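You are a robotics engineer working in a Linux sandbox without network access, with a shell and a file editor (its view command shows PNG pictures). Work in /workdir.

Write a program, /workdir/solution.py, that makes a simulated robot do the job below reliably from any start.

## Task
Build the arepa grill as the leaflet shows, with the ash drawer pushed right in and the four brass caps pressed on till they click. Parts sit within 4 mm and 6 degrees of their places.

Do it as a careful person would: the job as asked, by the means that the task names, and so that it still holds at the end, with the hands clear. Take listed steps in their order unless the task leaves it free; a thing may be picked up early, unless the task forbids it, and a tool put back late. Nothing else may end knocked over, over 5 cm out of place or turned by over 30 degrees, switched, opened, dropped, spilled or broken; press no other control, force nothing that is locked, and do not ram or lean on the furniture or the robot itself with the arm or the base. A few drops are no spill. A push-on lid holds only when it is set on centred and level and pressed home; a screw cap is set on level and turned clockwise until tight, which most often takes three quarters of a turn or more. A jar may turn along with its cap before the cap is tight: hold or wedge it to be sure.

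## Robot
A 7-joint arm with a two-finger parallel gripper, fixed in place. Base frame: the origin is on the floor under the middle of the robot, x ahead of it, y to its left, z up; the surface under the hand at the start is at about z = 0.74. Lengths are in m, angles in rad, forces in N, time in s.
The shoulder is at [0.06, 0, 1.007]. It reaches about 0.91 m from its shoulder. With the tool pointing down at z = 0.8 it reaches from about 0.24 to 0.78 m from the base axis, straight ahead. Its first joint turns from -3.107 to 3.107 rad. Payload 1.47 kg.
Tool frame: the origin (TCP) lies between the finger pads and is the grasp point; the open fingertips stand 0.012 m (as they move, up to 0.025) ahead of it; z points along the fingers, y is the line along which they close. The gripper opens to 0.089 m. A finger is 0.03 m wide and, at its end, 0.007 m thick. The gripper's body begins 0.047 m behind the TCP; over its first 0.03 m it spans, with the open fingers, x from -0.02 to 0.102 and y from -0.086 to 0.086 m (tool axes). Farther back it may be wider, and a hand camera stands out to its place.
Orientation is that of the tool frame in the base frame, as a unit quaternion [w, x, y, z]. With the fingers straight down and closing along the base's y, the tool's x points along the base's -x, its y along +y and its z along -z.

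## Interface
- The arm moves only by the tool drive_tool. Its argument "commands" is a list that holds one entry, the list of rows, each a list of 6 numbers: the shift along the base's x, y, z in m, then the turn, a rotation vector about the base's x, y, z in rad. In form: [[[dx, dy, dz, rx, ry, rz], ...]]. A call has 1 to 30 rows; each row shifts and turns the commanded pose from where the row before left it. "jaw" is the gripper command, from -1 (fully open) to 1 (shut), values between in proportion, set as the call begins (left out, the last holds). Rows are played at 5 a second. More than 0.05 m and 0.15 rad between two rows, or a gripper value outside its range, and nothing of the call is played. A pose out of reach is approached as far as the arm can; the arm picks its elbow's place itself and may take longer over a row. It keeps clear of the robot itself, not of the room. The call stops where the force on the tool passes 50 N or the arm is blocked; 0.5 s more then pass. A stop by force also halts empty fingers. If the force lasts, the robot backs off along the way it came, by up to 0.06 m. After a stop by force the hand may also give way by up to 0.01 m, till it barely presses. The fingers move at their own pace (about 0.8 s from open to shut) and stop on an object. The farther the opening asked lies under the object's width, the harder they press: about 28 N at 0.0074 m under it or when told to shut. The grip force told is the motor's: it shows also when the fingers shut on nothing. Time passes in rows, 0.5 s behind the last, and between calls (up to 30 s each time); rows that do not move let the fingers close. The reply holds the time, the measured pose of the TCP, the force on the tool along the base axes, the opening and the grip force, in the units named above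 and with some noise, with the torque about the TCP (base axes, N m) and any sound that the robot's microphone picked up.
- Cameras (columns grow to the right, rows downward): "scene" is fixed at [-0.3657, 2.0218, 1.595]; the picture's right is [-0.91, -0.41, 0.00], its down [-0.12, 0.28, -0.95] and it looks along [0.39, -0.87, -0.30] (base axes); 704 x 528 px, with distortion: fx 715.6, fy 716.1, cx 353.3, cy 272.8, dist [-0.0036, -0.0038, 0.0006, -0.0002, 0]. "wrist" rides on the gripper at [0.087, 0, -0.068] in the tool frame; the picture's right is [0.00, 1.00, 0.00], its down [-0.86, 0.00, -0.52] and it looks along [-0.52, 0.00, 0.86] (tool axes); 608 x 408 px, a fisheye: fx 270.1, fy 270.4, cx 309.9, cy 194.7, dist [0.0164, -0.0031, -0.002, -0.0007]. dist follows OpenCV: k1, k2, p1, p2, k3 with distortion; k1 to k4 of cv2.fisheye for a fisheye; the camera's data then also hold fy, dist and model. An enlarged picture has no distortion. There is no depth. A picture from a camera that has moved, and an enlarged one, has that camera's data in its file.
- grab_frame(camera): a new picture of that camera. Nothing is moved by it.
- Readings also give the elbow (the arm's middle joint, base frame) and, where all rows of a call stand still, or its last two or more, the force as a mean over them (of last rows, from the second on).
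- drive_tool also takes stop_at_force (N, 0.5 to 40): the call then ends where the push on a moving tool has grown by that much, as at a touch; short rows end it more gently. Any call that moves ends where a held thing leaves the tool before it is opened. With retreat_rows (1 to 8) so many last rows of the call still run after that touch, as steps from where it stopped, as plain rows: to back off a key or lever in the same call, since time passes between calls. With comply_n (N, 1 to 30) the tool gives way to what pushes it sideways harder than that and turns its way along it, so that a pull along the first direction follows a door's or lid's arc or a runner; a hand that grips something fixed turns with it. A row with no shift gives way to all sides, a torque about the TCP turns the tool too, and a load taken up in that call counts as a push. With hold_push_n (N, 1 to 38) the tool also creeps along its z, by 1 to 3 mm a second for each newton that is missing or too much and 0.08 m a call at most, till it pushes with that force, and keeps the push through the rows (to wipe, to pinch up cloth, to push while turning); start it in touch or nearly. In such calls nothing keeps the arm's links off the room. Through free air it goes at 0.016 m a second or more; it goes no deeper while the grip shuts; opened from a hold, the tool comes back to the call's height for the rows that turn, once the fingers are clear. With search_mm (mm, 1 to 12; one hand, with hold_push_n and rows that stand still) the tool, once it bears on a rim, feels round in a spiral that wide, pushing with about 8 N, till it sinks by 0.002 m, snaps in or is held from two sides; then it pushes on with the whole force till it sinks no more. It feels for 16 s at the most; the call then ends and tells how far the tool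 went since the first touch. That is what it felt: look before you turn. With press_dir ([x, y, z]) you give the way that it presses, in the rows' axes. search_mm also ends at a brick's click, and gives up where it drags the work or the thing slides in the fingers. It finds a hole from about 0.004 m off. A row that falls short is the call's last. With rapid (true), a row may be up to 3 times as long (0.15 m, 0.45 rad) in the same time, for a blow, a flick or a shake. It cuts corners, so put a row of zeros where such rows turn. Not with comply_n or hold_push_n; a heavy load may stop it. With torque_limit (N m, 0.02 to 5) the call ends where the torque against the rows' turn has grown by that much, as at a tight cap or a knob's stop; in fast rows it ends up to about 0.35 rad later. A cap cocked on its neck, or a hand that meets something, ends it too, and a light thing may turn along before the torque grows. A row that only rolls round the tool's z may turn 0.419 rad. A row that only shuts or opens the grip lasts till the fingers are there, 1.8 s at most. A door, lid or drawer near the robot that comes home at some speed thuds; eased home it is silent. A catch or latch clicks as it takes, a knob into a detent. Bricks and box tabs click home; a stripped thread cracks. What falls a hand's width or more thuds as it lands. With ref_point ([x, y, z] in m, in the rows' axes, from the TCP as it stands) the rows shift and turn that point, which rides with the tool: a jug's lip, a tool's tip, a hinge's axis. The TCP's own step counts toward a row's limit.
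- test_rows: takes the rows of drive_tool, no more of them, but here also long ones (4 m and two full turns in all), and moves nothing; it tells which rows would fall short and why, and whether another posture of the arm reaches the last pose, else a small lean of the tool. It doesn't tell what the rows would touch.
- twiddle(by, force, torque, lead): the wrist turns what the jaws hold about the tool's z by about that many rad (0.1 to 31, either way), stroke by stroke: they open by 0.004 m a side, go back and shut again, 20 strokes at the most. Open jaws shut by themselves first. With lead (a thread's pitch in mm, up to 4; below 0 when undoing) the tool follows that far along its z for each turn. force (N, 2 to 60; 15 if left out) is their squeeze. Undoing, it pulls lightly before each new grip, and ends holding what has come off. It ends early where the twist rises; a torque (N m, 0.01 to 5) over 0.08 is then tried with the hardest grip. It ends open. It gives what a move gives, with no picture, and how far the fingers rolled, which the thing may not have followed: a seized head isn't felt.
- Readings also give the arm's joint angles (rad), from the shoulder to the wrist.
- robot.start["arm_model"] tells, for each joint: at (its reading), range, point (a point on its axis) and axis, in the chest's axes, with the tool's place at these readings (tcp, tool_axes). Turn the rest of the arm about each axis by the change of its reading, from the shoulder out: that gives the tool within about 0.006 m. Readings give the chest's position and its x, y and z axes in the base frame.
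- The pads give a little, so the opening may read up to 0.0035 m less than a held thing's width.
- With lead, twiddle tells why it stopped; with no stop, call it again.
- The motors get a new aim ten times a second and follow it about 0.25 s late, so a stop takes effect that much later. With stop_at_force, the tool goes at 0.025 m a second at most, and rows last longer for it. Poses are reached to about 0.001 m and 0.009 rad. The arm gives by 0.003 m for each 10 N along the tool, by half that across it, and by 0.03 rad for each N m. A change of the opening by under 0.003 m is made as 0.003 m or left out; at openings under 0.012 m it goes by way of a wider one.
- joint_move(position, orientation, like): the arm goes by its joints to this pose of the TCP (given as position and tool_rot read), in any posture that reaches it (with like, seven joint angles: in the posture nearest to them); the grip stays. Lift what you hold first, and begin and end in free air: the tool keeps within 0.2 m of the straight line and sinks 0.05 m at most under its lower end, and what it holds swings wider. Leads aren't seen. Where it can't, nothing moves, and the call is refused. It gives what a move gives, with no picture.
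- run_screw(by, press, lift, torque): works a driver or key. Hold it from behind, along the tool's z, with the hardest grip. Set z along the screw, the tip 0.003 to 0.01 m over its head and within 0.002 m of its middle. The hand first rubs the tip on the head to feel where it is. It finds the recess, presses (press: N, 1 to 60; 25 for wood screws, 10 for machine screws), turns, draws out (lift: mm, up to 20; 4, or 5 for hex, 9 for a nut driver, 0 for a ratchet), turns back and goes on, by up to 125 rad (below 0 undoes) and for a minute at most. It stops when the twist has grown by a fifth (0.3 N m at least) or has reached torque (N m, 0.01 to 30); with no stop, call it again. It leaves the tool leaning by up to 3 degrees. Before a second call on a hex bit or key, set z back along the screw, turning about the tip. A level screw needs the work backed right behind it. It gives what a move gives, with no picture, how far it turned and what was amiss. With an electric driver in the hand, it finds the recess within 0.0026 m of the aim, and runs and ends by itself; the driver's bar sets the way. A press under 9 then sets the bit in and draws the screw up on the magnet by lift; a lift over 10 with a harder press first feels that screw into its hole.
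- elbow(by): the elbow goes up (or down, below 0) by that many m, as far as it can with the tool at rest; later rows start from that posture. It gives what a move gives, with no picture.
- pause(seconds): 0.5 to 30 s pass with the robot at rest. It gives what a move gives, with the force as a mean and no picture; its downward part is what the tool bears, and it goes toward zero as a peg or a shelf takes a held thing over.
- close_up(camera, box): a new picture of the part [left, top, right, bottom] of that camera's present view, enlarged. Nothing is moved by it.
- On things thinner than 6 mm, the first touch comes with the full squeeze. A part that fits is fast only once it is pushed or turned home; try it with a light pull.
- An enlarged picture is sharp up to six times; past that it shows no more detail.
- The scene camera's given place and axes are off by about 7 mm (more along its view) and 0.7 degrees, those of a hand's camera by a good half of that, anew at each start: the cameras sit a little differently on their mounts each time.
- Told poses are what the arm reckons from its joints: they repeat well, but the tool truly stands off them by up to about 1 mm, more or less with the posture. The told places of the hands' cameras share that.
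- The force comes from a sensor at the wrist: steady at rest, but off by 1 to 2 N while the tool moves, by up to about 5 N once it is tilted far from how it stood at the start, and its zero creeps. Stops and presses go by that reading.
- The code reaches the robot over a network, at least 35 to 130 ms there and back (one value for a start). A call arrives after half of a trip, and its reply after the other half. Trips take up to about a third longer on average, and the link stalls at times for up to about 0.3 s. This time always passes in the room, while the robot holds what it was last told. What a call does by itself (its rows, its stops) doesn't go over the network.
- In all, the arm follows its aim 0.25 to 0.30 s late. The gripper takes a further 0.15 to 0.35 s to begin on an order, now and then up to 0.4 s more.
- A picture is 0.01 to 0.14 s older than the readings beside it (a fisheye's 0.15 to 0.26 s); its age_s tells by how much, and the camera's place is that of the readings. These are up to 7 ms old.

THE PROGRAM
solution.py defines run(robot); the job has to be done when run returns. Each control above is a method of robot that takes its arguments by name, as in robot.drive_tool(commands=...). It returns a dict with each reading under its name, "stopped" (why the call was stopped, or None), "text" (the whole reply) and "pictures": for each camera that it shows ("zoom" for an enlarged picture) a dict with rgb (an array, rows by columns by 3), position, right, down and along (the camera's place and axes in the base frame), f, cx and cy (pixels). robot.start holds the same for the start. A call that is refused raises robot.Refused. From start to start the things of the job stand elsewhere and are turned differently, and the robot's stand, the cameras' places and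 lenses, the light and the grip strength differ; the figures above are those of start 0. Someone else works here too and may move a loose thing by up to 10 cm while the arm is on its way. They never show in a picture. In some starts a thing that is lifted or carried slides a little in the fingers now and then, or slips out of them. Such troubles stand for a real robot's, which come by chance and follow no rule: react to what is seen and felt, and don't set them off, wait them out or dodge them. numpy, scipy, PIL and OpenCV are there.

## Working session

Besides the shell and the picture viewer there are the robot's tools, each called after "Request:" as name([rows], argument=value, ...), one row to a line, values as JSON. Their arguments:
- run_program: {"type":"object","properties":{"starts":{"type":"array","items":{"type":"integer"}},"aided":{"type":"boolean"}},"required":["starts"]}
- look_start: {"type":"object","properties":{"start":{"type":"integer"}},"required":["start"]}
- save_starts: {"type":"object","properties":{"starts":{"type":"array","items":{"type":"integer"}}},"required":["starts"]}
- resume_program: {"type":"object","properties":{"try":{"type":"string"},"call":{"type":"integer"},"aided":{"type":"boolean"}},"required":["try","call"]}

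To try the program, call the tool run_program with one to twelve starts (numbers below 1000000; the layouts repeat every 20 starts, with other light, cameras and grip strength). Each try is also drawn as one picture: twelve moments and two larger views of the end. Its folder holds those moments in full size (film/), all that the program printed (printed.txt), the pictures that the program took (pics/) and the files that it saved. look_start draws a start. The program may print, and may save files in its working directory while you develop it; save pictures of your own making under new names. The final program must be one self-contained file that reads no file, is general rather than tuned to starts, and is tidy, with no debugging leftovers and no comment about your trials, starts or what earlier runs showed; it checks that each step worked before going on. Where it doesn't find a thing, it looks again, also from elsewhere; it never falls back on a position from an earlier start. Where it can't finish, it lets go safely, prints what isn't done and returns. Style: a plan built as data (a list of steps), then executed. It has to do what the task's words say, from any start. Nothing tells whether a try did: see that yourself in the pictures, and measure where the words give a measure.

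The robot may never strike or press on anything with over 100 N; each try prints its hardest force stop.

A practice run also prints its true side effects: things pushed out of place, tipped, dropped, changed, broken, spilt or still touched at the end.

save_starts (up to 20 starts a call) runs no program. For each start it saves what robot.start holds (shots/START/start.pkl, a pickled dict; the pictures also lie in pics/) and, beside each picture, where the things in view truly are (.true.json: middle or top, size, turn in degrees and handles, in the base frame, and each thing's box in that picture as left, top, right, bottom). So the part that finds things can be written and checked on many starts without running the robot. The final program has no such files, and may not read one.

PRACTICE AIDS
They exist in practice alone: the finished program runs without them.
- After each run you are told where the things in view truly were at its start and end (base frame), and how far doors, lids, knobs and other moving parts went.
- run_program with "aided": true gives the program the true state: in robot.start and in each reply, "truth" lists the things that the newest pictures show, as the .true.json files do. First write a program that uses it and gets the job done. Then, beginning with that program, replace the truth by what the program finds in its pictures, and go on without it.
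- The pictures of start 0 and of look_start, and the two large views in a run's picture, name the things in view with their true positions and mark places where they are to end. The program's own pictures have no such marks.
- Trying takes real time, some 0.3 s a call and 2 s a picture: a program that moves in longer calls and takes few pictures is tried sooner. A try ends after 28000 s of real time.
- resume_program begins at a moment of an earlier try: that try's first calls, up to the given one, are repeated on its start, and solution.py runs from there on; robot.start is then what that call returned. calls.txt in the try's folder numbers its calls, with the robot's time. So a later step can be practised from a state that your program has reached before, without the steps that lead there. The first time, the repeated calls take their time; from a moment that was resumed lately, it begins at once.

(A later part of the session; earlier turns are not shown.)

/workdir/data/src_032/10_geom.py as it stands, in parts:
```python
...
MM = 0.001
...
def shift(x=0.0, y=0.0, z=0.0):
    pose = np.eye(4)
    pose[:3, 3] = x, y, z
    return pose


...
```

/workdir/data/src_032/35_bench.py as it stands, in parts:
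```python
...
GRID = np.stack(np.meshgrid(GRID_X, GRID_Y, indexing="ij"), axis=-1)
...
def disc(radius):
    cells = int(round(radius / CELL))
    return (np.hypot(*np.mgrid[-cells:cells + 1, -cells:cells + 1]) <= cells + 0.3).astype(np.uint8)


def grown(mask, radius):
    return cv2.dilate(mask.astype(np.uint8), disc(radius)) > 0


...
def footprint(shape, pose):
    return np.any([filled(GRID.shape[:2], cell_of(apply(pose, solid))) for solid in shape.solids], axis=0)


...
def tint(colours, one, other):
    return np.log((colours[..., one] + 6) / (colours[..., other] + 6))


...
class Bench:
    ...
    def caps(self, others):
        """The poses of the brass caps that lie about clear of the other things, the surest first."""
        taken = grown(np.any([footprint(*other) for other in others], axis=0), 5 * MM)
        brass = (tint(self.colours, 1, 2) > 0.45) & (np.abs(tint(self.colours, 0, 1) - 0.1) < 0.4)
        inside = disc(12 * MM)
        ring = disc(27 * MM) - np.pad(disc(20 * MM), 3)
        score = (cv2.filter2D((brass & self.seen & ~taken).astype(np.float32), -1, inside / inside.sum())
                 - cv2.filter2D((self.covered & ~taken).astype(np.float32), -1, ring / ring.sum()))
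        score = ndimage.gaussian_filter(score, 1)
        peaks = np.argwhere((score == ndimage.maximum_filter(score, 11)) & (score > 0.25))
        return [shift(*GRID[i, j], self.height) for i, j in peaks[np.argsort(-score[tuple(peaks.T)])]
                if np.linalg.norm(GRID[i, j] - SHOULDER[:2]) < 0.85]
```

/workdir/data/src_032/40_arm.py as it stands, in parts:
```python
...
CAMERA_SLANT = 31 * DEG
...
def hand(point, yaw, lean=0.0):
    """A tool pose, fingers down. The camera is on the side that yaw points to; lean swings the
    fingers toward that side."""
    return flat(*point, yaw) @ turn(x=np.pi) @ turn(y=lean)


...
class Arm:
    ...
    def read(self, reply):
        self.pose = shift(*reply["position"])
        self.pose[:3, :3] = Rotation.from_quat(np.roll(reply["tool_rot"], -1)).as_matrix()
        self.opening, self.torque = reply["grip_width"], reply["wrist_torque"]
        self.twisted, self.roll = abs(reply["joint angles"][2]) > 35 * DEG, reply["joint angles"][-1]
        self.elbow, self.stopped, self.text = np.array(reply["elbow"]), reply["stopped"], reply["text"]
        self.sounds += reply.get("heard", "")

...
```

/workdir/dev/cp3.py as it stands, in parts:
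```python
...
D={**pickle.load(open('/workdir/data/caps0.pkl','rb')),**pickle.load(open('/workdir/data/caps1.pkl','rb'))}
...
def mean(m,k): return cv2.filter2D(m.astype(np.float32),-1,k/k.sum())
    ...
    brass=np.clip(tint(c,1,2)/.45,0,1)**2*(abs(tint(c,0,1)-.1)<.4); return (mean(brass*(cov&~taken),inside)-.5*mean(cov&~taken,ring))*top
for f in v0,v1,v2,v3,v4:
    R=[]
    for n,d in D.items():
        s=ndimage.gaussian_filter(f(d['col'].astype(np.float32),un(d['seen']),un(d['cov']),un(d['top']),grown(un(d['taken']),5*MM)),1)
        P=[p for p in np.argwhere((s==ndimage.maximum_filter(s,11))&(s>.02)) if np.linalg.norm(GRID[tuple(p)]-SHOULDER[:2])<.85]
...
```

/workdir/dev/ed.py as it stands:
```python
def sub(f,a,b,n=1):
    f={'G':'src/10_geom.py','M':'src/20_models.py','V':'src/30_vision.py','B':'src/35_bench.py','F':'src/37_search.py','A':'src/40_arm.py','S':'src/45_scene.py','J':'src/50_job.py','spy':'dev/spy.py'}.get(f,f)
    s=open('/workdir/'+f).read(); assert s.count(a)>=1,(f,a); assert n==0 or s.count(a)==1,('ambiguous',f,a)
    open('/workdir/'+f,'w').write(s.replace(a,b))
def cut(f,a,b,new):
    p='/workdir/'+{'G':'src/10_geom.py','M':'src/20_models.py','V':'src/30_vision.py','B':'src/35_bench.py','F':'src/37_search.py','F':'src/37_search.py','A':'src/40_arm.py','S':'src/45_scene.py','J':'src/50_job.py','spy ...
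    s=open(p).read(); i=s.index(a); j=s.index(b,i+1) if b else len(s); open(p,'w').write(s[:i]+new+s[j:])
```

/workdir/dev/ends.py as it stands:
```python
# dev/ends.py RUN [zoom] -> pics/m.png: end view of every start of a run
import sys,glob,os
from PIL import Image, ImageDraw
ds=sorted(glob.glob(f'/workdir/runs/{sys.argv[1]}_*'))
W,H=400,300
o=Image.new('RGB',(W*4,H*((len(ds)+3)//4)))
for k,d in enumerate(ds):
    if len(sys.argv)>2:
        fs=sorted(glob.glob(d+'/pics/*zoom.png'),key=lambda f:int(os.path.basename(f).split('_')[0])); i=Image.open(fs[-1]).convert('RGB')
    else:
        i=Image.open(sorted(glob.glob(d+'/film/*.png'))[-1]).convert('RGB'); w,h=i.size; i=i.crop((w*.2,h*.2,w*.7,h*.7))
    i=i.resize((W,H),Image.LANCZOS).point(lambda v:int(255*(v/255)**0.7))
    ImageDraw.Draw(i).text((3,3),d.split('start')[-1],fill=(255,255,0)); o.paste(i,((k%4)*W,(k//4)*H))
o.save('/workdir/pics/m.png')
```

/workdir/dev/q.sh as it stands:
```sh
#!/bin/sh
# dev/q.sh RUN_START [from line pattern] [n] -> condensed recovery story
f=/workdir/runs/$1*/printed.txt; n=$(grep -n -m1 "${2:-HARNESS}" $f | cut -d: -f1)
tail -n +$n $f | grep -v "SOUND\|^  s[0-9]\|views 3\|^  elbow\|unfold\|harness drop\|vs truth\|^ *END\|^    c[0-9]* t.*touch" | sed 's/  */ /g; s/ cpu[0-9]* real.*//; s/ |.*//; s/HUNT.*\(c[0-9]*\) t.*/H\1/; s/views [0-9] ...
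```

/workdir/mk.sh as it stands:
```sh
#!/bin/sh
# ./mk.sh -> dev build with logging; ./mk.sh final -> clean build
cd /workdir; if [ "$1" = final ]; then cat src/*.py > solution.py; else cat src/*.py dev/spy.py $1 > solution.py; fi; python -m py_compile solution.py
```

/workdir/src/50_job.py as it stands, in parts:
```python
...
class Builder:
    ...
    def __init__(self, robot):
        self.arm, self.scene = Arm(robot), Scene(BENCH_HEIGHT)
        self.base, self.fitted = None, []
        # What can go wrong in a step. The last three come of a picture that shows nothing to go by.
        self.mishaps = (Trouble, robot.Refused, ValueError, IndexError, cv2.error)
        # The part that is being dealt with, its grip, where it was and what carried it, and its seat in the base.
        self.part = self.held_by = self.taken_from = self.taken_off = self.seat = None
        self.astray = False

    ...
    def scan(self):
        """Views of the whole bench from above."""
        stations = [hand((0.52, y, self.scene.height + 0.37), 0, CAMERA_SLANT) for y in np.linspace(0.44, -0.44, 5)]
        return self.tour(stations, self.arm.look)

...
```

View /workdir/pics/m.png

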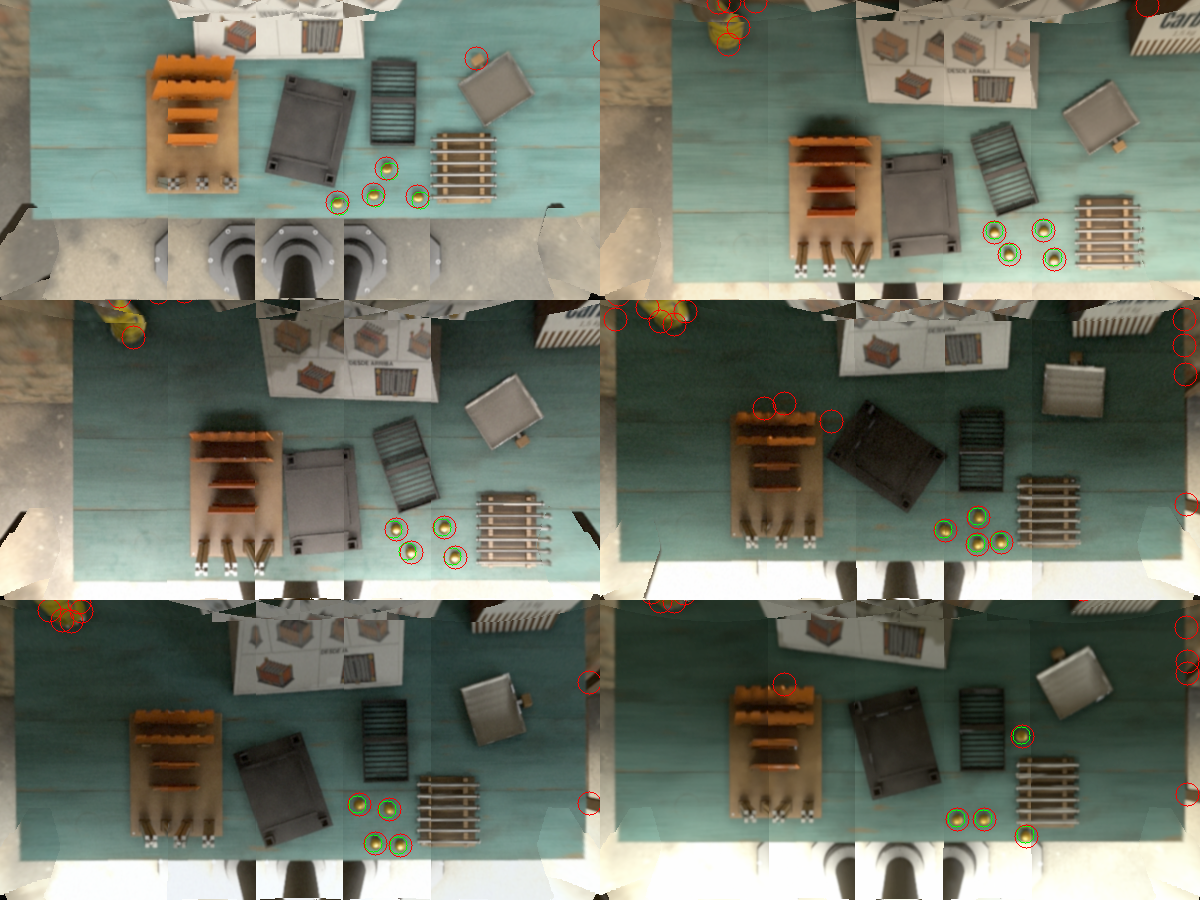

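```bash
cd /workdir && python - <<'E'
s=open('/workdir/dev/cp3.py').read()
s=s.replace('.012','.02').replace("for f in v0,v1,v2,v3,v4:",'''def soft(c,seen,taken,p=2,k=.45): return np.clip(tint(c,1,2)/k,0,1)**p*(abs(tint(c,0,1)-.1)<.4)*(seen&~taken)
def v5(c,seen,cov,top,taken):
    b=soft(c,seen,taken); return (mean(b,inside)-mean(b,ring)-.5*mean(cov&~taken,ring))*top
def v6(c,seen,cov,top,taken):
    b=soft(c,seen,taken)*cov; return (mean(b,inside)-mean(b,ring)-.5*mean(cov&~taken,ring))*top
def v7(c,seen,cov,top,taken):
    b=soft(c,seen,taken)*cov; return (mean(b,inside)-mean(b,ring)-.5*mean(cov&~taken,ring))
def v8(c,seen,cov,top,taken):
    b=soft(c,seen,taken)*cov; return (mean(b,inside)-2*mean(b,ring)-.3*mean(cov&~taken,ring))
def v9(c,seen,cov,top,taken):
    b=soft(c,seen,taken,2,.4)*cov; return (mean(b,inside)-mean(b,ring)-.7*mean(cov&~taken,ring))
def va(c,seen,cov,top,taken):
    b=soft(c,seen,taken)*cov; return (mean(b,inside)-mean(cov&~taken,ring))
for f in v0,v5,v6,v7,v8,v9,va:''').replace("for n,d in D.items():","for n,d in D.items():\n        if n.endswith('213'): continue")
open('/workdir/dev/cp3.py','w').write(s)
E
python dev/cp3.py
```

```text
v0 true [(0.0, '168'), (0.19, '249'), (0.27, '122'), (0.28, '242'), (0.29, '149'), (0.3, '202')] 
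   false [(0.47, '251'), (0.41, '128'), (0.29, '189'), (0.28, '161'), (0.26, '141')] gap [0.0, 0.1, 0.19, 0.27]
v5 true [(0.0, '168'), (0.48, '249'), (0.5, '122'), (0.53, '242'), (0.54, '202'), (0.54, '146')] 
   false [(0.52, '161'), (0.47, '251'), (0.45, '128'), (0.44, '141'), (0.43, '189')] gap [-0.16, 0.23, 0.26, 0.28]
v6 true [(0.0, '168'), (0.48, '249'), (0.5, '122'), (0.54, '146'), (0.56, '242'), (0.57, '202')] 
   false [(0.57, '161'), (0.5, '141'), (0.49, '189'), (0.47, '128'), (0.45, '194')] gap [-0.23, 0.24, 0.26, 0.33]
v7 true [(0.0, '168'), (0.48, '249'), (0.5, '122'), (0.54, '146'), (0.56, '242'), (0.57, '202')] 
   false [(0.57, '161'), (0.5, '141'), (0.49, '189'), (0.47, '128'), (0.45, '194')] gap [-0.23, 0.24, 0.26, 0.33]
v8 true [(0.0, '168'), (0.52, '249'), (0.54, '122'), (0.56, '146'), (0.59, '242'), (0.6, '234')] 
   false [(0.55, '161'), (0.49, '141'), (0.47, '189'), (0.46, '221'), (0.41, '194')] gap [-0.23, 0.3, 0.31, 0.35]
v9 true [(0.0, '168'), (0.46, '249'), (0.5, '122'), (0.55, '149'), (0.55, '242'), (0.56, '202')] 
   false [(0.56, '194'), (0.55, '161'), (0.51, '141'), (0.44, '189'), (0.43, '221')] gap [-0.29, 0.24, 0.27, 0.31]
va true [(0.0, '168'), (0.36, '249'), (0.41, '122'), (0.44, '149'), (0.45, '242'), (0.46, '202')] 
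   false [(0.5, '128'), (0.5, '161'), (0.46, '141'), (0.45, '194'), (0.44, '251')] gap [-0.22, 0.17, 0.21, 0.24]
```

```bash
cd /workdir && python - <<'E'
exec(open('/workdir/dev/ed.py').read())
cut('B','        taken = grown(np.any([footprint(*other) for other in others], axis=0), 5 * MM)\n        brass','        return [shift(*GRID[i, j], self.height) for i, j in peaks','''        covered = self.covered & ~grown(np.any([footprint(*other) for other in others], axis=0), 5 * MM)
        yellow = np.clip(tint(self.colours, 1, 2) / 0.45, 0, 1) ** 2
        brass = yellow * (covered & (np.abs(tint(self.colours, 0, 1) - 0.1) < 0.4))
        inside = disc(12 * MM)
        ring = disc(27 * MM) - np.pad(disc(20 * MM), 3)
        score = (cv2.filter2D(brass.astype(np.float32), -1, inside / inside.sum())
                 - cv2.filter2D((2 * brass + 0.3 * covered).astype(np.float32), -1, ring / ring.sum()))
        score = ndimage.gaussian_filter(score, 1)
        peaks = np.argwhere((score == ndimage.maximum_filter(score, 11)) & (score > 0.33))
''')
sub('J','''        """Views of the whole bench from above."""
        stations = [hand((0.52, y, self.scene.height + 0.37), 0, CAMERA_SLANT) for y in np.linspace(0.44, -0.44, 5)]
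''','''        """Views of the whole bench from above, from other places than the last time."""
        x, count = next(self.scan_lines)
        stations = [hand((x, y, self.scene.height + 0.37), 0, CAMERA_SLANT) for y in np.linspace(0.44, -0.44, count)]
''')
sub('J','''        self.base, self.fitted = None, []
''','''        self.base, self.fitted, self.scan_lines = None, [], itertools.cycle([(0.52, 5), (0.48, 6)])
''')
E
./mk.sh; python dev/cp.py 033_start249; grep -n "\.caps(" src/*.py; dev/q.sh 033_start248 'base: the arm' 60 3500; dev/q.sh 033_start242 '== base' 14;  dev/q.sh 033_start244 '== drawer' 14
```

```text
[array([ 0.663, -0.305]), array([ 0.453, -0.143]), array([ 0.453, -0.21 ]), array([ 0.413, -0.315])] -0.37688383
src/50_job.py:280:        caps = bench.caps(scene.solids())[:4]
base: the arm was stopped on its way; Hc118;  0.84* [361 -279 9] t0;== base c131 t282; height 0.7400 mount [-3 -2 -0]; drag 1 12 from [538 -129] -112 to [553 -119] -77; drag 1 9 from [539 -127] -100 to [559 -127] -80;== post 1 of 4 c175 t356; take post [384 77 752] cost 0 lean 0 w 22; let go at [-105 70 13] F[-1 0 -0] w22.0;== post 2 of 4 c190 t386; take post [384 131 752] cost 0 lean 0 w 22; let go at [104 70 13] F[-2 0 6] w22.0;== post 3 of 4 c205 t416; take post [384 185 752] cost 0 lean 0 w 22; let go at [-104 -69 13] F[-1 0 0] w22.0;== post 4 of 4 c222 t447; take post [384 239 752] cost 0 lean 0 w 22; let go at [105 -69 14] F[-1 0 0] w22.0;== P 1 of 2 c236 t476; take P [588 164 750] cost 0 lean 0 w 3; c246 t494 at [592 131 975] F[-0 -0 -0] w0 stopped in row 6: the held thing left the tool; the commanded pose is now the measured one ;P 1 of 2: the arm was stopped on its way; Hc247;  0.74 [614 173 63] t24;== P 1 of 2 c260 t521; shove P c260; Hc267;  0.74 [620 245 52] t25; take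 P [638 164 750] cost 2 lean 15 w 19; let go at [0 70 34] F[-0 -0 -2] w19.4;== P 2 of 2 c303 t626; take P [600 245 750] cost 2 lean 10 w 19;P 2 of 2: the P was not where it had been; Hc305;  0.69 [677 245 18] t110;== P 2 of 2 c318 t655; shove P c318; Hc327;  0.94 [736 260 2] t90; shove P c340; Hc349;  0.97* [746 273 1] t89; shove P c362; Hc371;  0.96* [752 287 1] t89; take P [704 287 741] cost 27 lean 21 w 19; swing: tilt 12 tool lean 21 w17.9; let go at [0 -70 34] F[-1 -0 -3] w17.9;== P 1 of 2 c406 t923; take P [481 164 750] cost 0 lean 0 w 3; let go at [-104 0 35] F[-1 -0 -2] w2.7;== P 2 of 2 c429 t970; take P [534 164 750] cost 0 lean 0 w 3; let go at [106 0 34] F[-1 -0 -2] w2.7;== clearing the drawer's lane c446 t1005;== drawer 1 of 1 c455 t1016; shift drawer tilt 0 to [610 -550 740] tilt 0 drop 0 lean 35>35 cpu223; take drawer [693 -514 740] cost 1 lean 35 w 3; let go at [423 -1 -0] F[-1 -0 -1] w2.7;

== base c37 t88; height 0.7400 mount [3 -0 -4]; shift cap tilt 0 to [410 -290 740] tilt 0 drop 0 lean 0>0 cpu21; take cap [385 -140 740] cost 0 lean 0 w 28; let go at [-198 199 0] F[-0 0 0] w27.7; shift cap tilt 0 to [330 -270 740] tilt 0 drop 0 lean 0>0 cpu24; take cap [342 -237 740] cost 0 lean 0 w 28;base: the fingers did not close on the part; Hc67;  0.87 [319 -302 9] t0;== base c80 t182; height 0.7400 mount [3 -0 -4]; drag -1 38 from [605 -87] 91 to [575 -72] -74; shift cap tilt 0 to [350 10 740] tilt 0 drop 0 lean 0>0 cpu56;

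== drawer 1 of 1 c276 t548; shift drawer tilt 0 to [630 -430 740] tilt 0 drop 0 lean 20>20 cpu48; take drawer [679 -444 739] cost 1 lean 20 w 3; let go at [259 -328 0] F[-1 -0 -1] w2.7; take drawer [631 -429 739] cost 0 lean 18 w 30;drawer 1 of 1: the fingers did not close on the part; Hc298;  0.55 [608 -505 11] t0;== drawer 1 of 1 c311 t627; take drawer [608 -505 741] cost 0 lean 18 w 30; let go at [-1 -21 12] F[-0 -0 -2] w30.0; push short -0 F[-1 -1 0] ;== grate 1 of 1 c335 t682; take grate [429 -609 739] cost 0 lean 20 w 11;
```

```bash
cd /workdir && python dev/ends.py 033 zoom
```

```text
(no output)
```

View /workdir/pics/m.png

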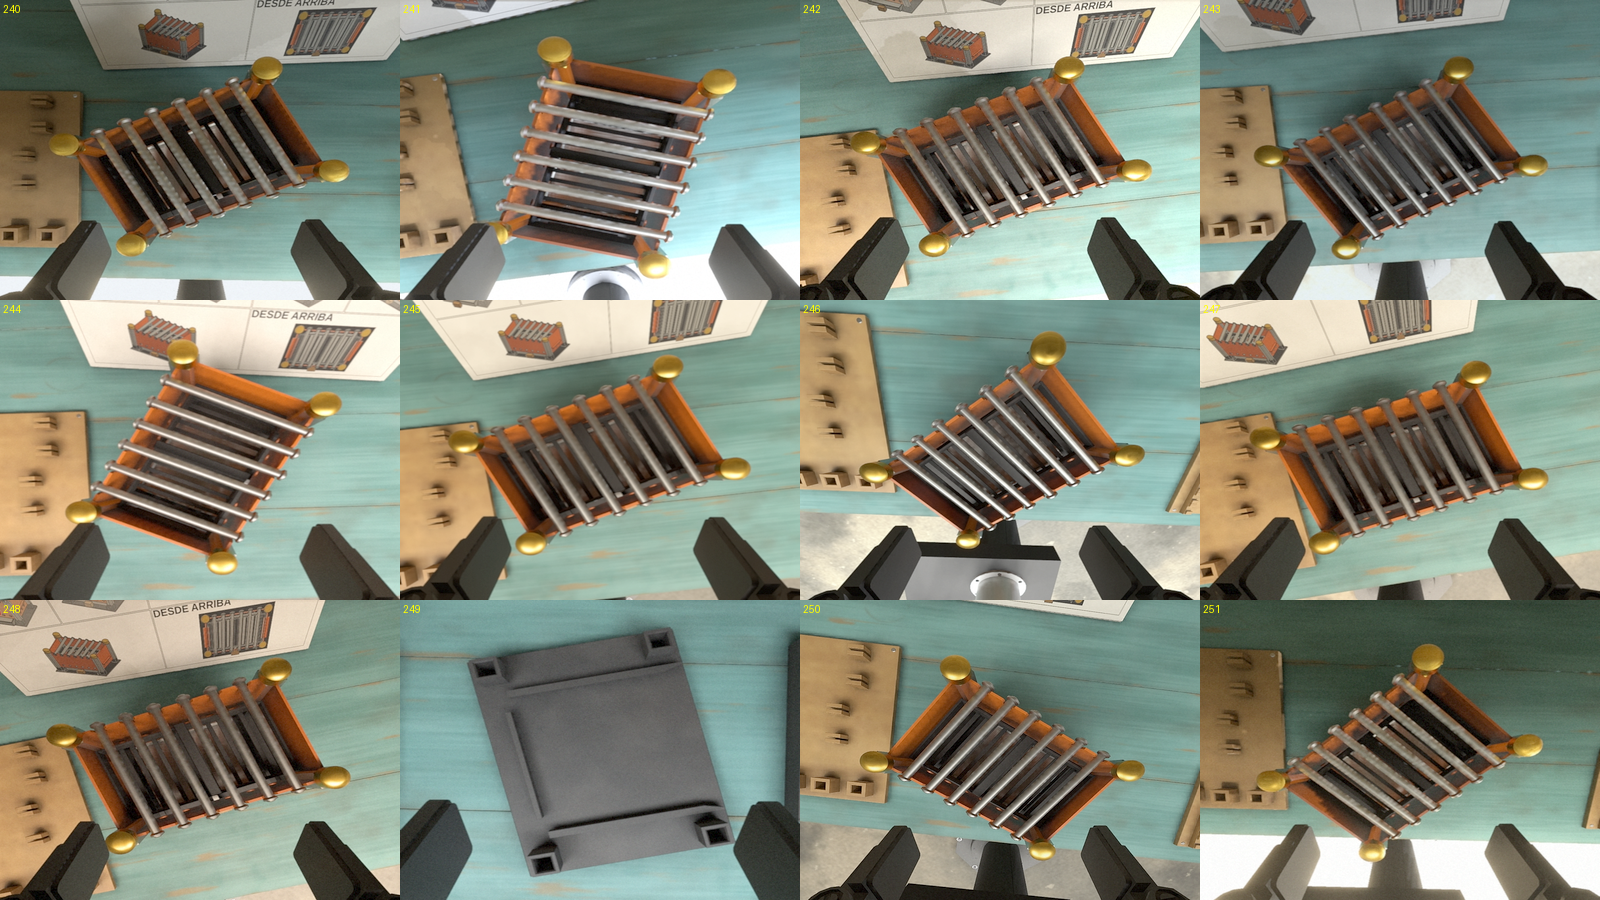

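```bash
cd /workdir; ./mk.sh final; awk 'length>120' solution.py; wc solution.py; cat > dev/lint.py <<'E'
import ast,re,collections
s=open('/workdir/solution.py').read(); t=ast.parse(s)
uses=collections.Counter()
for n in ast.walk(t):
    if isinstance(n,ast.Name) and isinstance(n.ctx,ast.Load): uses[n.id]+=1
    if isinstance(n,ast.Attribute) and isinstance(n.ctx,ast.Load): uses[n.attr]+=1
for n in ast.walk(t):
    if isinstance(n,(ast.FunctionDef,ast.ClassDef)) and not uses[n.name] and not n.name.startswith('__'): print('unused def',n.name)
    if isinstance(n,ast.Attribute) and isinstance(n.ctx,ast.Store) and not uses[n.attr]: print('unused attr',n.attr,n.lineno)
    if isinstance(n,(ast.Import,ast.ImportFrom)):
        for a in n.names:
            if not uses[a.asname or a.name]: print('unused import',a.name)
    if isinstance(n,ast.FunctionDef):
        L={m.id for m in ast.walk(n) if isinstance(m,ast.Name) and isinstance(m.ctx,ast.Load)}
        for m in ast.walk(n):
            if isinstance(m,ast.Name) and isinstance(m.ctx,ast.Store) and m.id not in L and m.id!='_': print('unused local',n.name,m.id)
        for a in n.args.args:
            if a.arg not in L and a.arg!='self': print('unused arg',n.name,a.arg)
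for n in t.body:
    if isinstance(n,ast.Assign):
        for m in ast.walk(n):
            if isinstance(m,ast.Name) and isinstance(m.ctx,ast.Store) and not uses[m.id]: print('unused global',m.id)
print([l for l in s.splitlines() if re.search(r'trial|start \d|run \d|debug|TODO|open\(|truth|sleep',l)])
E
python dev/lint.py; sed -n 1,40p solution.py
```

```text
  2460  15542 126929 solution.py
[]
"""Builds the arepa grill.

The hand camera surveys the bench, and solid models of the kit's parts are fitted to the edges in
its pictures. The steps of the leaflet are listed in PLAN; each is carried out, checked by sight or
by feel, and tried again where the check fails. Poses are 4 x 4 matrices, lengths are in metres,
except in the parts' models, which are written in millimetres.
"""
import itertools
from collections import Counter, namedtuple
from contextlib import suppress
from functools import lru_cache

import cv2
import numpy as np
from scipy import ndimage, optimize, sparse
from scipy.sparse import csgraph
from scipy.spatial import ConvexHull, cKDTree
from scipy.spatial.transform import Rotation

MM = 0.001
DEG = np.pi / 180


# ---------------------------------------------------------------------------------------- poses

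def shift(x=0.0, y=0.0, z=0.0):
    pose = np.eye(4)
    pose[:3, 3] = x, y, z
    return pose


def turn(x=0.0, y=0.0, z=0.0):
    pose = np.eye(4)
    pose[:3, :3] = cv2.Rodrigues(np.array([x, y, z], float))[0]
    return pose


def twist(six):
    return shift(*six[:3]) @ turn(*six[3:6])
```

```bash
cd /workdir && sed -n 400,540p src/45_scene.py
```

```text
            if cluttered or scene.gaps(skin + way + (0, 0, 4 * MM), others).min() < tightest:
                break
            if step % 2 == 0:
                options.append((step * MM - np.minimum(values_at(room, skin + way), 60 * MM).mean(), yaw, way))

    @lru_cache(maxsize=None)
    def starts(yaw):
        return [tool for tool in pushing_poses(part, skin, yaw)
                if handy(tool) and usable(scene, 0, tool, scene.solids(), 0)]

    for choosy, (_, yaw, way) in itertools.product((True, False), sorted(options, key=lambda option: option[0])):
        grips_there = (grip for grip in (*KINDS[part.name].grips, *CARRYING_GRIPS[part.name])
                       if can_take(scene, part, grip, shift(*way) @ part.pose))
        if starts(yaw) and (not choosy or any(grips_there)):
            way = way + (0 if lies_flat(part) else 12 * MM) * unit(way)
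            for tool in starts(yaw):
                if all(usable(scene, 0, shift(*done * way) @ tool, others, 0) for done in np.linspace(0.15, 1, 7)):
                    yield tool, way


def over_bare_bench(scene, start, end, without):
    """The corners of a way between two places that leads as little as may be over other things or near the edge."""
    places = GRID[::6, ::6]
    out = np.linalg.norm(places - SHOULDER[:2], axis=2)
    clear = np.minimum(distance_from(scene.relief(without) > 20 * MM), scene.to_edge - 50 * MM)[::6, ::6]
    toll = (1 + 6 * np.clip(1 - clear / 0.05, 0, 2) + 30 * ((out < 0.27) | (out > 0.74))).ravel()
    one, other = cKDTree(places.reshape(-1, 2)).query_pairs(14 * CELL, output_type="ndarray").T
    places = places.reshape(-1, 2)
    lengths = np.linalg.norm(places[one] - places[other], axis=1) * (toll[one] + toll[other])
    first, last = (np.linalg.norm(places - place[:2], axis=1).argmin() for place in (start, end))
    graph = sparse.csr_matrix((lengths, (one, other)), shape=(len(places),) * 2)
    path, onward = [first], csgraph.dijkstra(graph, directed=False, indices=last, return_predecessors=True)[1]
    while onward[path[-1]] >= 0:
        path.append(onward[path[-1]])
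    return cv2.approxPolyDP(places[path].astype(np.float32), 15 * MM, False)[:, 0]


BASE_AREA = lattice(125, 90)
FEET = box(SOCKET_X, SOCKET_Y, 0) * MM
LANE_AREA = lattice(78, (-245, -90))
DRAWER_SEAT = part_pose(0, STOP_Y - 2.5 - DRAWER_BACK, PLATE_TOP)
DRAWER_RUN = 145 * MM


def workable(base, spare=0):
    """Whether the arm reaches all of the grill, and can slide the drawer in, with the base so posed."""
    knob = base @ DRAWER_SEAT @ KINDS["drawer"].grips[0].pose
    entry = base @ shift(y=-DRAWER_RUN, z=0.06) @ DRAWER_SEAT @ KINDS["drawer"].grips[0].pose
    corners = apply(base, box(SOCKET_X, SOCKET_Y, (240, 240))[::2] * MM)
    return (max(abs(wrist_roll(knob)), abs(wrist_roll(entry))) < (160 - 10 * spare) * DEG
            and 0.183 + 0.015 * spare < stretch(entry) < 0.6
            and all(stretch(hand(corner, 0)) < 0.62 - 0.02 * spare for corner in corners))


SENSES = (None, 0, 1, -1)


def shortest_ways(allowed, toll, start):
    """The cost of the way from start to each allowed (yaw, x, y) cell, and the node before each node.

    Each cell has a node for each of the SENSES: let go, being slid, being turned left, or right."""
    count = len(toll)
    nodes, cells = np.full(allowed.shape, -1, np.int32), np.arange(count, dtype=np.int32)
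    nodes[allowed] = cells
    ends = np.tile(cells[:, None], (len(SENSES), 1, 10))
    lengths = np.full(ends.shape, 0.1)
    for layer, sense in list(enumerate(SENSES))[1:]:
        ends[0, :, layer] += layer * count
        for link, move in enumerate(itertools.product([sense], (-1, 0, 1), (-1, 0, 1))):
            end = np.roll(nodes, np.negative(move), axis=(0, 1, 2))[allowed]
            end = np.where(end < 0, cells, end)
            ends[layer, :, link] = layer * count + end
            lengths[layer, :, link] = np.linalg.norm(np.multiply(move, (8, 5, 5))) * MM * toll[end]
    graph = sparse.csr_matrix((lengths.ravel(), ends.ravel(), np.arange(0, ends.size + 1, 10, dtype=np.int32)))
    way, before = csgraph.dijkstra(graph, indices=nodes[start], return_predecessors=True)
    return way[:count], before


def base_route(scene, reluctance):
    """The legs, each a sense and a list of poses, by which the base is brought to where it can be built
    up with the drawer's lane free.

    The route keeps off what is fixed, and keeps the feet on the bench. Caps and the grate are gone round
    where that is cheap. The base stays where it is unless another place is better by the reluctance."""
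    base = scene.named("base")[0]
    about = [thing for thing in scene.things if thing not in scene.group(base)]
    yaws = yaw_of(base.pose) + np.arange(0, 360, 5) * DEG
    fixed = scene.cover([thing for thing in about if thing.name not in ("cap", "grate")])
    fixed = np.minimum(distance_from(fixed), scene.to_clutter - 10 * MM)
    grate = distance_from(scene.cover([thing for thing in about if thing.name == "grate"]))
    room, inland = least_under(fixed, BASE_AREA, yaws), least_under(scene.to_edge, FEET, yaws)
    start = (0, *np.rint((base.pose[:2, 3] - COARSE[0, 0]) / (2 * CELL)).astype(int))
    allowed = ((room > min(room[start], 3 * MM) - 3 * MM) & (inland > min(inland[start], 20 * MM) - 6 * MM)
               & (np.linalg.norm(COARSE - base.pose[:2, 3], axis=2) < 0.22))
    k, i, j = np.nonzero(allowed)
    places, angles = COARSE[i, j] - COARSE[start[1:]] + base.pose[:2, 3], yaws[k]

    def lack(field, area, wanted):
        return np.clip(1 - least_under(field, area, yaws)[allowed] / wanted, 0, 1) ** 2

    def caps_near(area, wanted):
        count = 0
        for cap in (thing for thing in about if thing.name == "cap"):
            local = ((cap.pose[:2, 3] - places) @ [1, 1j]) * np.exp(-1j * angles)
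            local = np.column_stack([local.real, local.imag])
            gap = np.linalg.norm(local - np.clip(local, area[0, :2], area[-1, :2]), axis=1)
            count = count + np.clip((wanted - gap) / (12 * MM) + 1, 0, 1)
        return count

    toll = (1 + 25 * np.clip(1 - room[allowed] / 0.02, 0, 1.5) ** 2 + 6 * caps_near(BASE_AREA, 0.022)
            + 8 * lack(grate, BASE_AREA, 0.02) + 40 * lack(scene.to_edge, FEET, 0.045))
    way, before = shortest_ways(allowed, toll, start)
    unfit = (6 * lack(fixed, BASE_AREA, 0.025) + 12 * lack(fixed, LANE_AREA, 0.025)
             + 8 * lack(scene.to_clutter, BASE_AREA, 0.04) + 6 * lack(scene.to_edge, BASE_AREA, 0.015)
             + 0.5 * (caps_near(BASE_AREA, 0.056) + caps_near(LANE_AREA, 0.022))
             + lack(grate, BASE_AREA, 0.02) + lack(grate, LANE_AREA, 0.02) + reluctance * (way > 0))
    goals = np.flatnonzero((np.abs(wrap(angles + 90 * DEG)) < 70 * DEG) & np.isfinite(way))
    for node in goals[np.argsort((way + unfit)[goals])]:
        if workable(flat(*places[node], scene.height, angles[node]), spare=way[node] > 0):
            path, legs = [node], []
            while before[path[0]] >= 0:
                path.insert(0, before[path[0]])
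            for sense, leg in itertools.groupby(path, lambda node: SENSES[node // len(way)]):
                cells = np.array(list(leg)) % len(way)
                steps = np.column_stack([places[cells], np.unwrap(angles[cells])])
                steps = ndimage.gaussian_filter1d(np.pad(steps, ((2, 2), (0, 0)), mode="edge"), 1.2, axis=0)
                legs.append((sense, [flat(x, y, scene.height, yaw) for x, y, yaw in steps]))
            return legs[1::2]
    raise Trouble("there is no room to build the grill")


def working_area(route):
    """The cells that the base sweeps along some poses, and those that the hand needs round the last."""
    def area(pose, points):
        return filled(GRID.shape[:2], cell_of(apply(pose, points)))

    swept = grown(np.any([area(pose, BASE_AREA) for pose in route], axis=0) | area(route[-1], LANE_AREA), 12 * MM)
    return swept, grown(area(route[-1], BASE_AREA), 40 * MM)
```

```bash
cd /workdir && ./mk.sh && cp -r src data/src_034
```

```text
(no output)
```

Request:
run_program(starts=[252,253,254,255,256,257,258,259,268,269,273,289])

```text
start 252: the program ran to its end; ended at 914 s after 451 calls; force stops 0; side effects: none; picture: runs/034_start252/film.png
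truly, at the start (base frame, m): grill base middle [0.531, -0.077, 0.757], turned -135.0 degrees; grooved corner post middle [0.385, 0.29, 0.813], turned -90.0 degrees; grooved corner post middle [0.385, 0.236, 0.813], turned -90.0 degrees; grooved corner post middle [0.385, 0.182, 0.813], turned -90.0 degrees; grooved corner post middle [0.385, 0.128, 0.813], turned -90.0 degrees; notched side panel middle [0.639, 0.215, 0.797], turned -90.0 degrees; ledged end panel middle [0.534, 0.215, 0.797], turned -90.0 degrees; notched side panel middle [0.589, 0.215, 0.797], turned -90.0 degrees; ledged end panel middle [0.481, 0.215, 0.797], turned -90.0 degrees; ash drawer middle [0.674, -0.531, 0.749], turned 55.0 degrees; charcoal grate middle [0.565, -0.315, 0.762], turned 0.0 degrees; grill bar middle [0.349, -0.468, 0.765], turned 0.0 degrees; grill bar middle [0.377, -0.468, 0.765], turned 0.0 degrees; grill bar middle [0.403, -0.468, 0.765], turned 0.0 degrees; grill bar middle [0.431, -0.468, 0.765], turned 0.0 degrees; grill bar middle [0.459, -0.468, 0.765], turned 0.0 degrees
truly, at the end (base frame, m): grill base middle [0.575, -0.093, 0.757], turned -79.0 degrees; grooved corner post middle [0.527, -0.21, 0.815], turned -79.0 degrees; grooved corner post middle [0.486, -0.004, 0.815], turned -78.0 degrees; grooved corner post middle [0.665, -0.183, 0.815], turned -79.0 degrees; grooved corner post middle [0.623, 0.023, 0.815], turned -79.0 degrees; notched side panel middle [0.507, -0.108, 0.821], turned 101.0 degrees; ledged end panel middle [0.596, -0.196, 0.821], turned -169.0 degrees; notched side panel middle [0.644, -0.08, 0.821], turned 101.0 degrees; ledged end panel middle [0.555, 0.01, 0.821], turned -169.0 degrees; ash drawer middle [0.56, -0.097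, 0.761], turned -79.0 degrees; charcoal grate middle [0.576, -0.094, 0.828], turned 101.0 degrees; grill bar middle [0.562, -0.02, 0.863], turned 101.0 degrees; grill bar middle [0.567, -0.049, 0.863], turned 102.0 degrees; grill bar middle [0.572, -0.079, 0.863], turned 101.0 degrees; grill bar middle [0.579, -0.108, 0.863], turned 101.0 degrees; grill bar middle [0.585, -0.138, 0.863], turned 101.0 degrees
                                                                                                                                                                                                                                                                                                                                                                                                                                                                                                                                                                                                                                                                                                                                                                                                                                                                                                                                                                                                                                                                                                                                                                                                                                                                                                                                                                                                                                                                                                                                                                                                                                                                                                                                                                                                                                                                                                                                                                                                                                                                   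                                                                                                                                                                                                                                                                                                                                                                                                                                                                                              END c451 t913 cpu69 real971 rss466

start 253: the program ran to its end; ended at 1241 s after 607 calls; force stops 0; side effects: none; picture: runs/034_start253/film.png
truly, at the start (base frame, m): grill base middle [0.66, -0.035, 0.757], turned 167.0 degrees; grooved corner post middle [0.535, 0.34, 0.813], turned -90.0 degrees; grooved corner post middle [0.535, 0.286, 0.813], turned -90.0 degrees; grooved corner post middle [0.535, 0.232, 0.813], turned -90.0 degrees; grooved corner post middle [0.535, 0.178, 0.813], turned -90.0 degrees; notched side panel middle [0.789, 0.265, 0.797], turned -90.0 degrees; ledged end panel middle [0.684, 0.265, 0.797], turned -90.0 degrees; notched side panel middle [0.739, 0.265, 0.797], turned -90.0 degrees; ledged end panel middle [0.631, 0.265, 0.797], turned -90.0 degrees; ash drawer middle [0.777, -0.49, 0.749], turned 123.0 degrees; charcoal grate middle [0.727, -0.242, 0.762], turned -1.0 degrees; grill bar middle [0.499, -0.418, 0.765], turned 0.0 degrees; grill bar middle [0.527, -0.418, 0.765], turned 0.0 degrees; grill bar middle [0.553, -0.418, 0.765], turned 0.0 degrees; grill bar middle [0.581, -0.418, 0.765], turned 0.0 degrees; grill bar middle [0.609, -0.418, 0.765], turned 0.0 degrees
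truly, at the end (base frame, m): grill base middle [0.584, -0.024, 0.757], turned -73.0 degrees; grooved corner post middle [0.548, -0.145, 0.815], turned -73.0 degrees; grooved corner post middle [0.487, 0.055, 0.815], turned -73.0 degrees; grooved corner post middle [0.682, -0.104, 0.816], turned -73.0 degrees; grooved corner post middle [0.621, 0.097, 0.816], turned -73.0 degrees; notched side panel middle [0.517, -0.045, 0.821], turned -73.0 degrees; ledged end panel middle [0.616, -0.125, 0.821], turned -163.0 degrees; notched side panel middle [0.652, -0.004, 0.821], turned 107.0 degrees; ledged end panel middle [0.554, 0.077, 0.821], turned -163.0 degrees; ash drawer middle [0.569, -0.029, 0.761], turned -73.0 degrees; charcoal grate middle [0.586, -0.024, 0.828], turned 107.0 degrees; grill bar middle [0.564, 0.048, 0.863], turned 107.0 degrees; grill bar middle [0.573, 0.018, 0.863], turned 107.0 degrees; grill bar middle [0.581, -0.01, 0.863], turned 107.0 degrees; grill bar middle [0.59, -0.038, 0.863], turned 107.0 degrees; grill bar middle [0.598, -0.067, 0.863], turned 107.0 degrees
                                                                                                                                                                                                                                                                                                                                                                                                                                                                                                                                                                                                                                                                                                                                                                                                                                                                                                                                                                                                                                                                                                                                                                                                                                                                                                                                    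                                                                                                                                                                                                                                                                                                                                                                                                                                                                                                                                                                                                                                                                                                                                                                                                                                                                                                                                                                                                                                                                                                                                                                                                                           END c607 t1240 cpu89 real1273 rss482

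start 254: the program ran to its end; ended at 1090 s after 552 calls; force stops 0; side effects: none; picture: runs/034_start254/film.png
truly, at the start (base frame, m): grill base middle [0.53, -0.059, 0.757], turned -89.0 degrees; grooved corner post middle [0.385, 0.29, 0.813], turned -90.0 degrees; grooved corner post middle [0.385, 0.236, 0.813], turned -90.0 degrees; grooved corner post middle [0.385, 0.182, 0.813], turned -90.0 degrees; grooved corner post middle [0.385, 0.128, 0.813], turned -90.0 degrees; notched side panel middle [0.639, 0.215, 0.797], turned -90.0 degrees; ledged end panel middle [0.534, 0.215, 0.797], turned -90.0 degrees; notched side panel middle [0.589, 0.215, 0.797], turned -90.0 degrees; ledged end panel middle [0.481, 0.215, 0.797], turned -90.0 degrees; ash drawer middle [0.757, -0.491, 0.749], turned -21.0 degrees; charcoal grate middle [0.571, -0.301, 0.762], turned 7.0 degrees; grill bar middle [0.349, -0.468, 0.765], turned 0.0 degrees; grill bar middle [0.377, -0.468, 0.765], turned 0.0 degrees; grill bar middle [0.403, -0.468, 0.765], turned 0.0 degrees; grill bar middle [0.431, -0.468, 0.765], turned 0.0 degrees; grill bar middle [0.459, -0.468, 0.765], turned 0.0 degrees
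truly, at the end (base frame, m): grill base middle [0.569, -0.071, 0.757], turned -75.0 degrees; grooved corner post middle [0.529, -0.191, 0.815], turned -75.0 degrees; grooved corner post middle [0.475, 0.012, 0.815], turned -75.0 degrees; grooved corner post middle [0.665, -0.154, 0.816], turned -75.0 degrees; grooved corner post middle [0.61, 0.049, 0.816], turned -75.0 degrees; notched side panel middle [0.502, -0.09, 0.821], turned 105.0 degrees; ledged end panel middle [0.598, -0.173, 0.821], turned -165.0 degrees; notched side panel middle [0.638, -0.053, 0.821], turned 105.0 degrees; ledged end panel middle [0.543, 0.03, 0.821], turned -165.0 degrees; ash drawer middle [0.554, -0.075, 0.761], turned -75.0 degrees; charcoal grate middle [0.571, -0.071, 0.828], turned 106.0 degrees; grill bar middle [0.552, 0.001, 0.863], turned 105.0 degrees; grill bar middle [0.559, -0.028, 0.863], turned 105.0 degrees; grill bar middle [0.567, -0.056, 0.863], turned 105.0 degrees; grill bar middle [0.574, -0.086, 0.863], turned 105.0 degrees; grill bar middle [0.582, -0.114, 0.863], turned 105.0 degrees
                                                                                                                                                                                                                                                                                                                                                                                                                                                                                                                                                                                                                                                                                                                                                                                                                                                                                                                                                                                                                                                                                                                                                                                                                                                                                                                                    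                                                                                                                                                                                                                                                                                                                                                                                                                                                                                                                                                                                                                                                                                                                                                                                                                                                                                                                                                                                                                                                                                                                                                                                                                           END c552 t1090 cpu84 real1152 rss485

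start 255: the program ran to its end; ended at 1172 s after 577 calls; force stops 0; side effects: none; picture: runs/034_start255/film.png
truly, at the start (base frame, m): grill base middle [0.688, 0.083, 0.757], turned -167.0 degrees; grooved corner post middle [0.535, 0.44, 0.813], turned -90.0 degrees; grooved corner post middle [0.535, 0.386, 0.813], turned -90.0 degrees; grooved corner post middle [0.535, 0.332, 0.813], turned -90.0 degrees; grooved corner post middle [0.535, 0.278, 0.813], turned -90.0 degrees; notched side panel middle [0.789, 0.365, 0.797], turned -90.0 degrees; ledged end panel middle [0.684, 0.365, 0.797], turned -90.0 degrees; notched side panel middle [0.739, 0.365, 0.797], turned -90.0 degrees; ledged end panel middle [0.631, 0.365, 0.797], turned -90.0 degrees; ash drawer middle [0.808, -0.439, 0.749], turned 167.0 degrees; charcoal grate middle [0.735, -0.137, 0.762], turned 14.0 degrees; grill bar middle [0.499, -0.318, 0.765], turned 0.0 degrees; grill bar middle [0.527, -0.318, 0.765], turned 0.0 degrees; grill bar middle [0.553, -0.318, 0.765], turned 0.0 degrees; grill bar middle [0.581, -0.318, 0.765], turned 0.0 degrees; grill bar middle [0.609, -0.318, 0.765], turned 0.0 degrees
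truly, at the end (base frame, m): grill base middle [0.575, 0.068, 0.757], turned -107.0 degrees; grooved corner post middle [0.477, -0.011, 0.815], turned -107.0 degrees; grooved corner post middle [0.539, 0.19, 0.816], turned -107.0 degrees; grooved corner post middle [0.612, -0.053, 0.816], turned -107.0 degrees; grooved corner post middle [0.674, 0.148, 0.816], turned -107.0 degrees; notched side panel middle [0.508, 0.09, 0.821], turned 73.0 degrees; ledged end panel middle [0.545, -0.032, 0.821], turned 163.0 degrees; notched side panel middle [0.643, 0.048, 0.821], turned -107.0 degrees; ledged end panel middle [0.607, 0.169, 0.821], turned 162.0 degrees; ash drawer middle [0.56, 0.073, 0.761], turned -107.0 degrees; charcoal grate middle [0.576, 0.068, 0.828], turned 73.0 degrees; grill bar middle [0.598, 0.14, 0.863], turned 72.0 degrees; grill bar middle [0.589, 0.111, 0.863], turned 72.0 degrees; grill bar middle [0.581, 0.083, 0.863], turned 73.0 degrees; grill bar middle [0.572, 0.054, 0.863], turned 73.0 degrees; grill bar middle [0.563, 0.025, 0.863], turned 73.0 degrees
                                                                                                                                                                                                                                                                                                                                                                                                                                                                                                                                                                                                                                                                                                                                                                                                                                                                                                                                                                                                                                                                                                                                                                                                                                                                                                                                                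                                                                                                                                                                                                                                                                                                                                                                                                                                                                                                                                                                                                                                                                                                                                                                                                                                                                                                                                                                                                                                                                                                                                                                                                              END c577 t1172 cpu103 real1278 rss497

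start 256: the program ran to its end; ended at 1676 s after 743 calls; force stops 0; side effects: none; picture: runs/034_start256/film.png
truly, at the start (base frame, m): grill base middle [0.519, 0.028, 0.757], turned 5.0 degrees; grooved corner post middle [0.385, 0.34, 0.813], turned -90.0 degrees; grooved corner post middle [0.385, 0.286, 0.813], turned -90.0 degrees; grooved corner post middle [0.385, 0.232, 0.813], turned -90.0 degrees; grooved corner post middle [0.385, 0.178, 0.813], turned -90.0 degrees; notched side panel middle [0.639, 0.265, 0.797], turned -90.0 degrees; ledged end panel middle [0.534, 0.265, 0.797], turned -90.0 degrees; notched side panel middle [0.589, 0.265, 0.797], turned -90.0 degrees; ledged end panel middle [0.481, 0.265, 0.797], turned -90.0 degrees; ash drawer middle [0.712, -0.455, 0.749], turned 82.0 degrees; charcoal grate middle [0.572, -0.181, 0.762], turned 22.0 degrees; grill bar middle [0.349, -0.418, 0.765], turned 0.0 degrees; grill bar middle [0.377, -0.418, 0.765], turned 0.0 degrees; grill bar middle [0.403, -0.418, 0.765], turned 0.0 degrees; grill bar middle [0.431, -0.418, 0.765], turned 0.0 degrees; grill bar middle [0.459, -0.418, 0.765], turned 0.0 degrees
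truly, at the end (base frame, m): grill base middle [0.522, -0.009, 0.757], turned -23.0 degrees; grooved corner post middle [0.593, -0.114, 0.815], turned 157.0 degrees; grooved corner post middle [0.399, -0.034, 0.815], turned -113.0 degrees; grooved corner post middle [0.647, 0.015, 0.815], turned 157.0 degrees; grooved corner post middle [0.453, 0.096, 0.815], turned -112.0 degrees; notched side panel middle [0.496, -0.074, 0.821], turned 158.0 degrees; ledged end panel middle [0.62, -0.049, 0.821], turned -113.0 degrees; notched side panel middle [0.55, 0.056, 0.821], turned 157.0 degrees; ledged end panel middle [0.426, 0.032, 0.821], turned -112.0 degrees; ash drawer middle [0.516, -0.024, 0.761], turned -22.0 degrees; charcoal grate middle [0.524, -0.009, 0.828], turned 157.0 degrees; grill bar middle [0.454, 0.021, 0.863], turned 157.0 degrees; grill bar middle [0.483, 0.008, 0.863], turned 157.0 degrees; grill bar middle [0.51, -0.003, 0.863], turned 157.0 degrees; grill bar middle [0.537, -0.015, 0.863], turned 157.0 degrees; grill bar middle [0.565, -0.026, 0.863], turned 157.0 degrees
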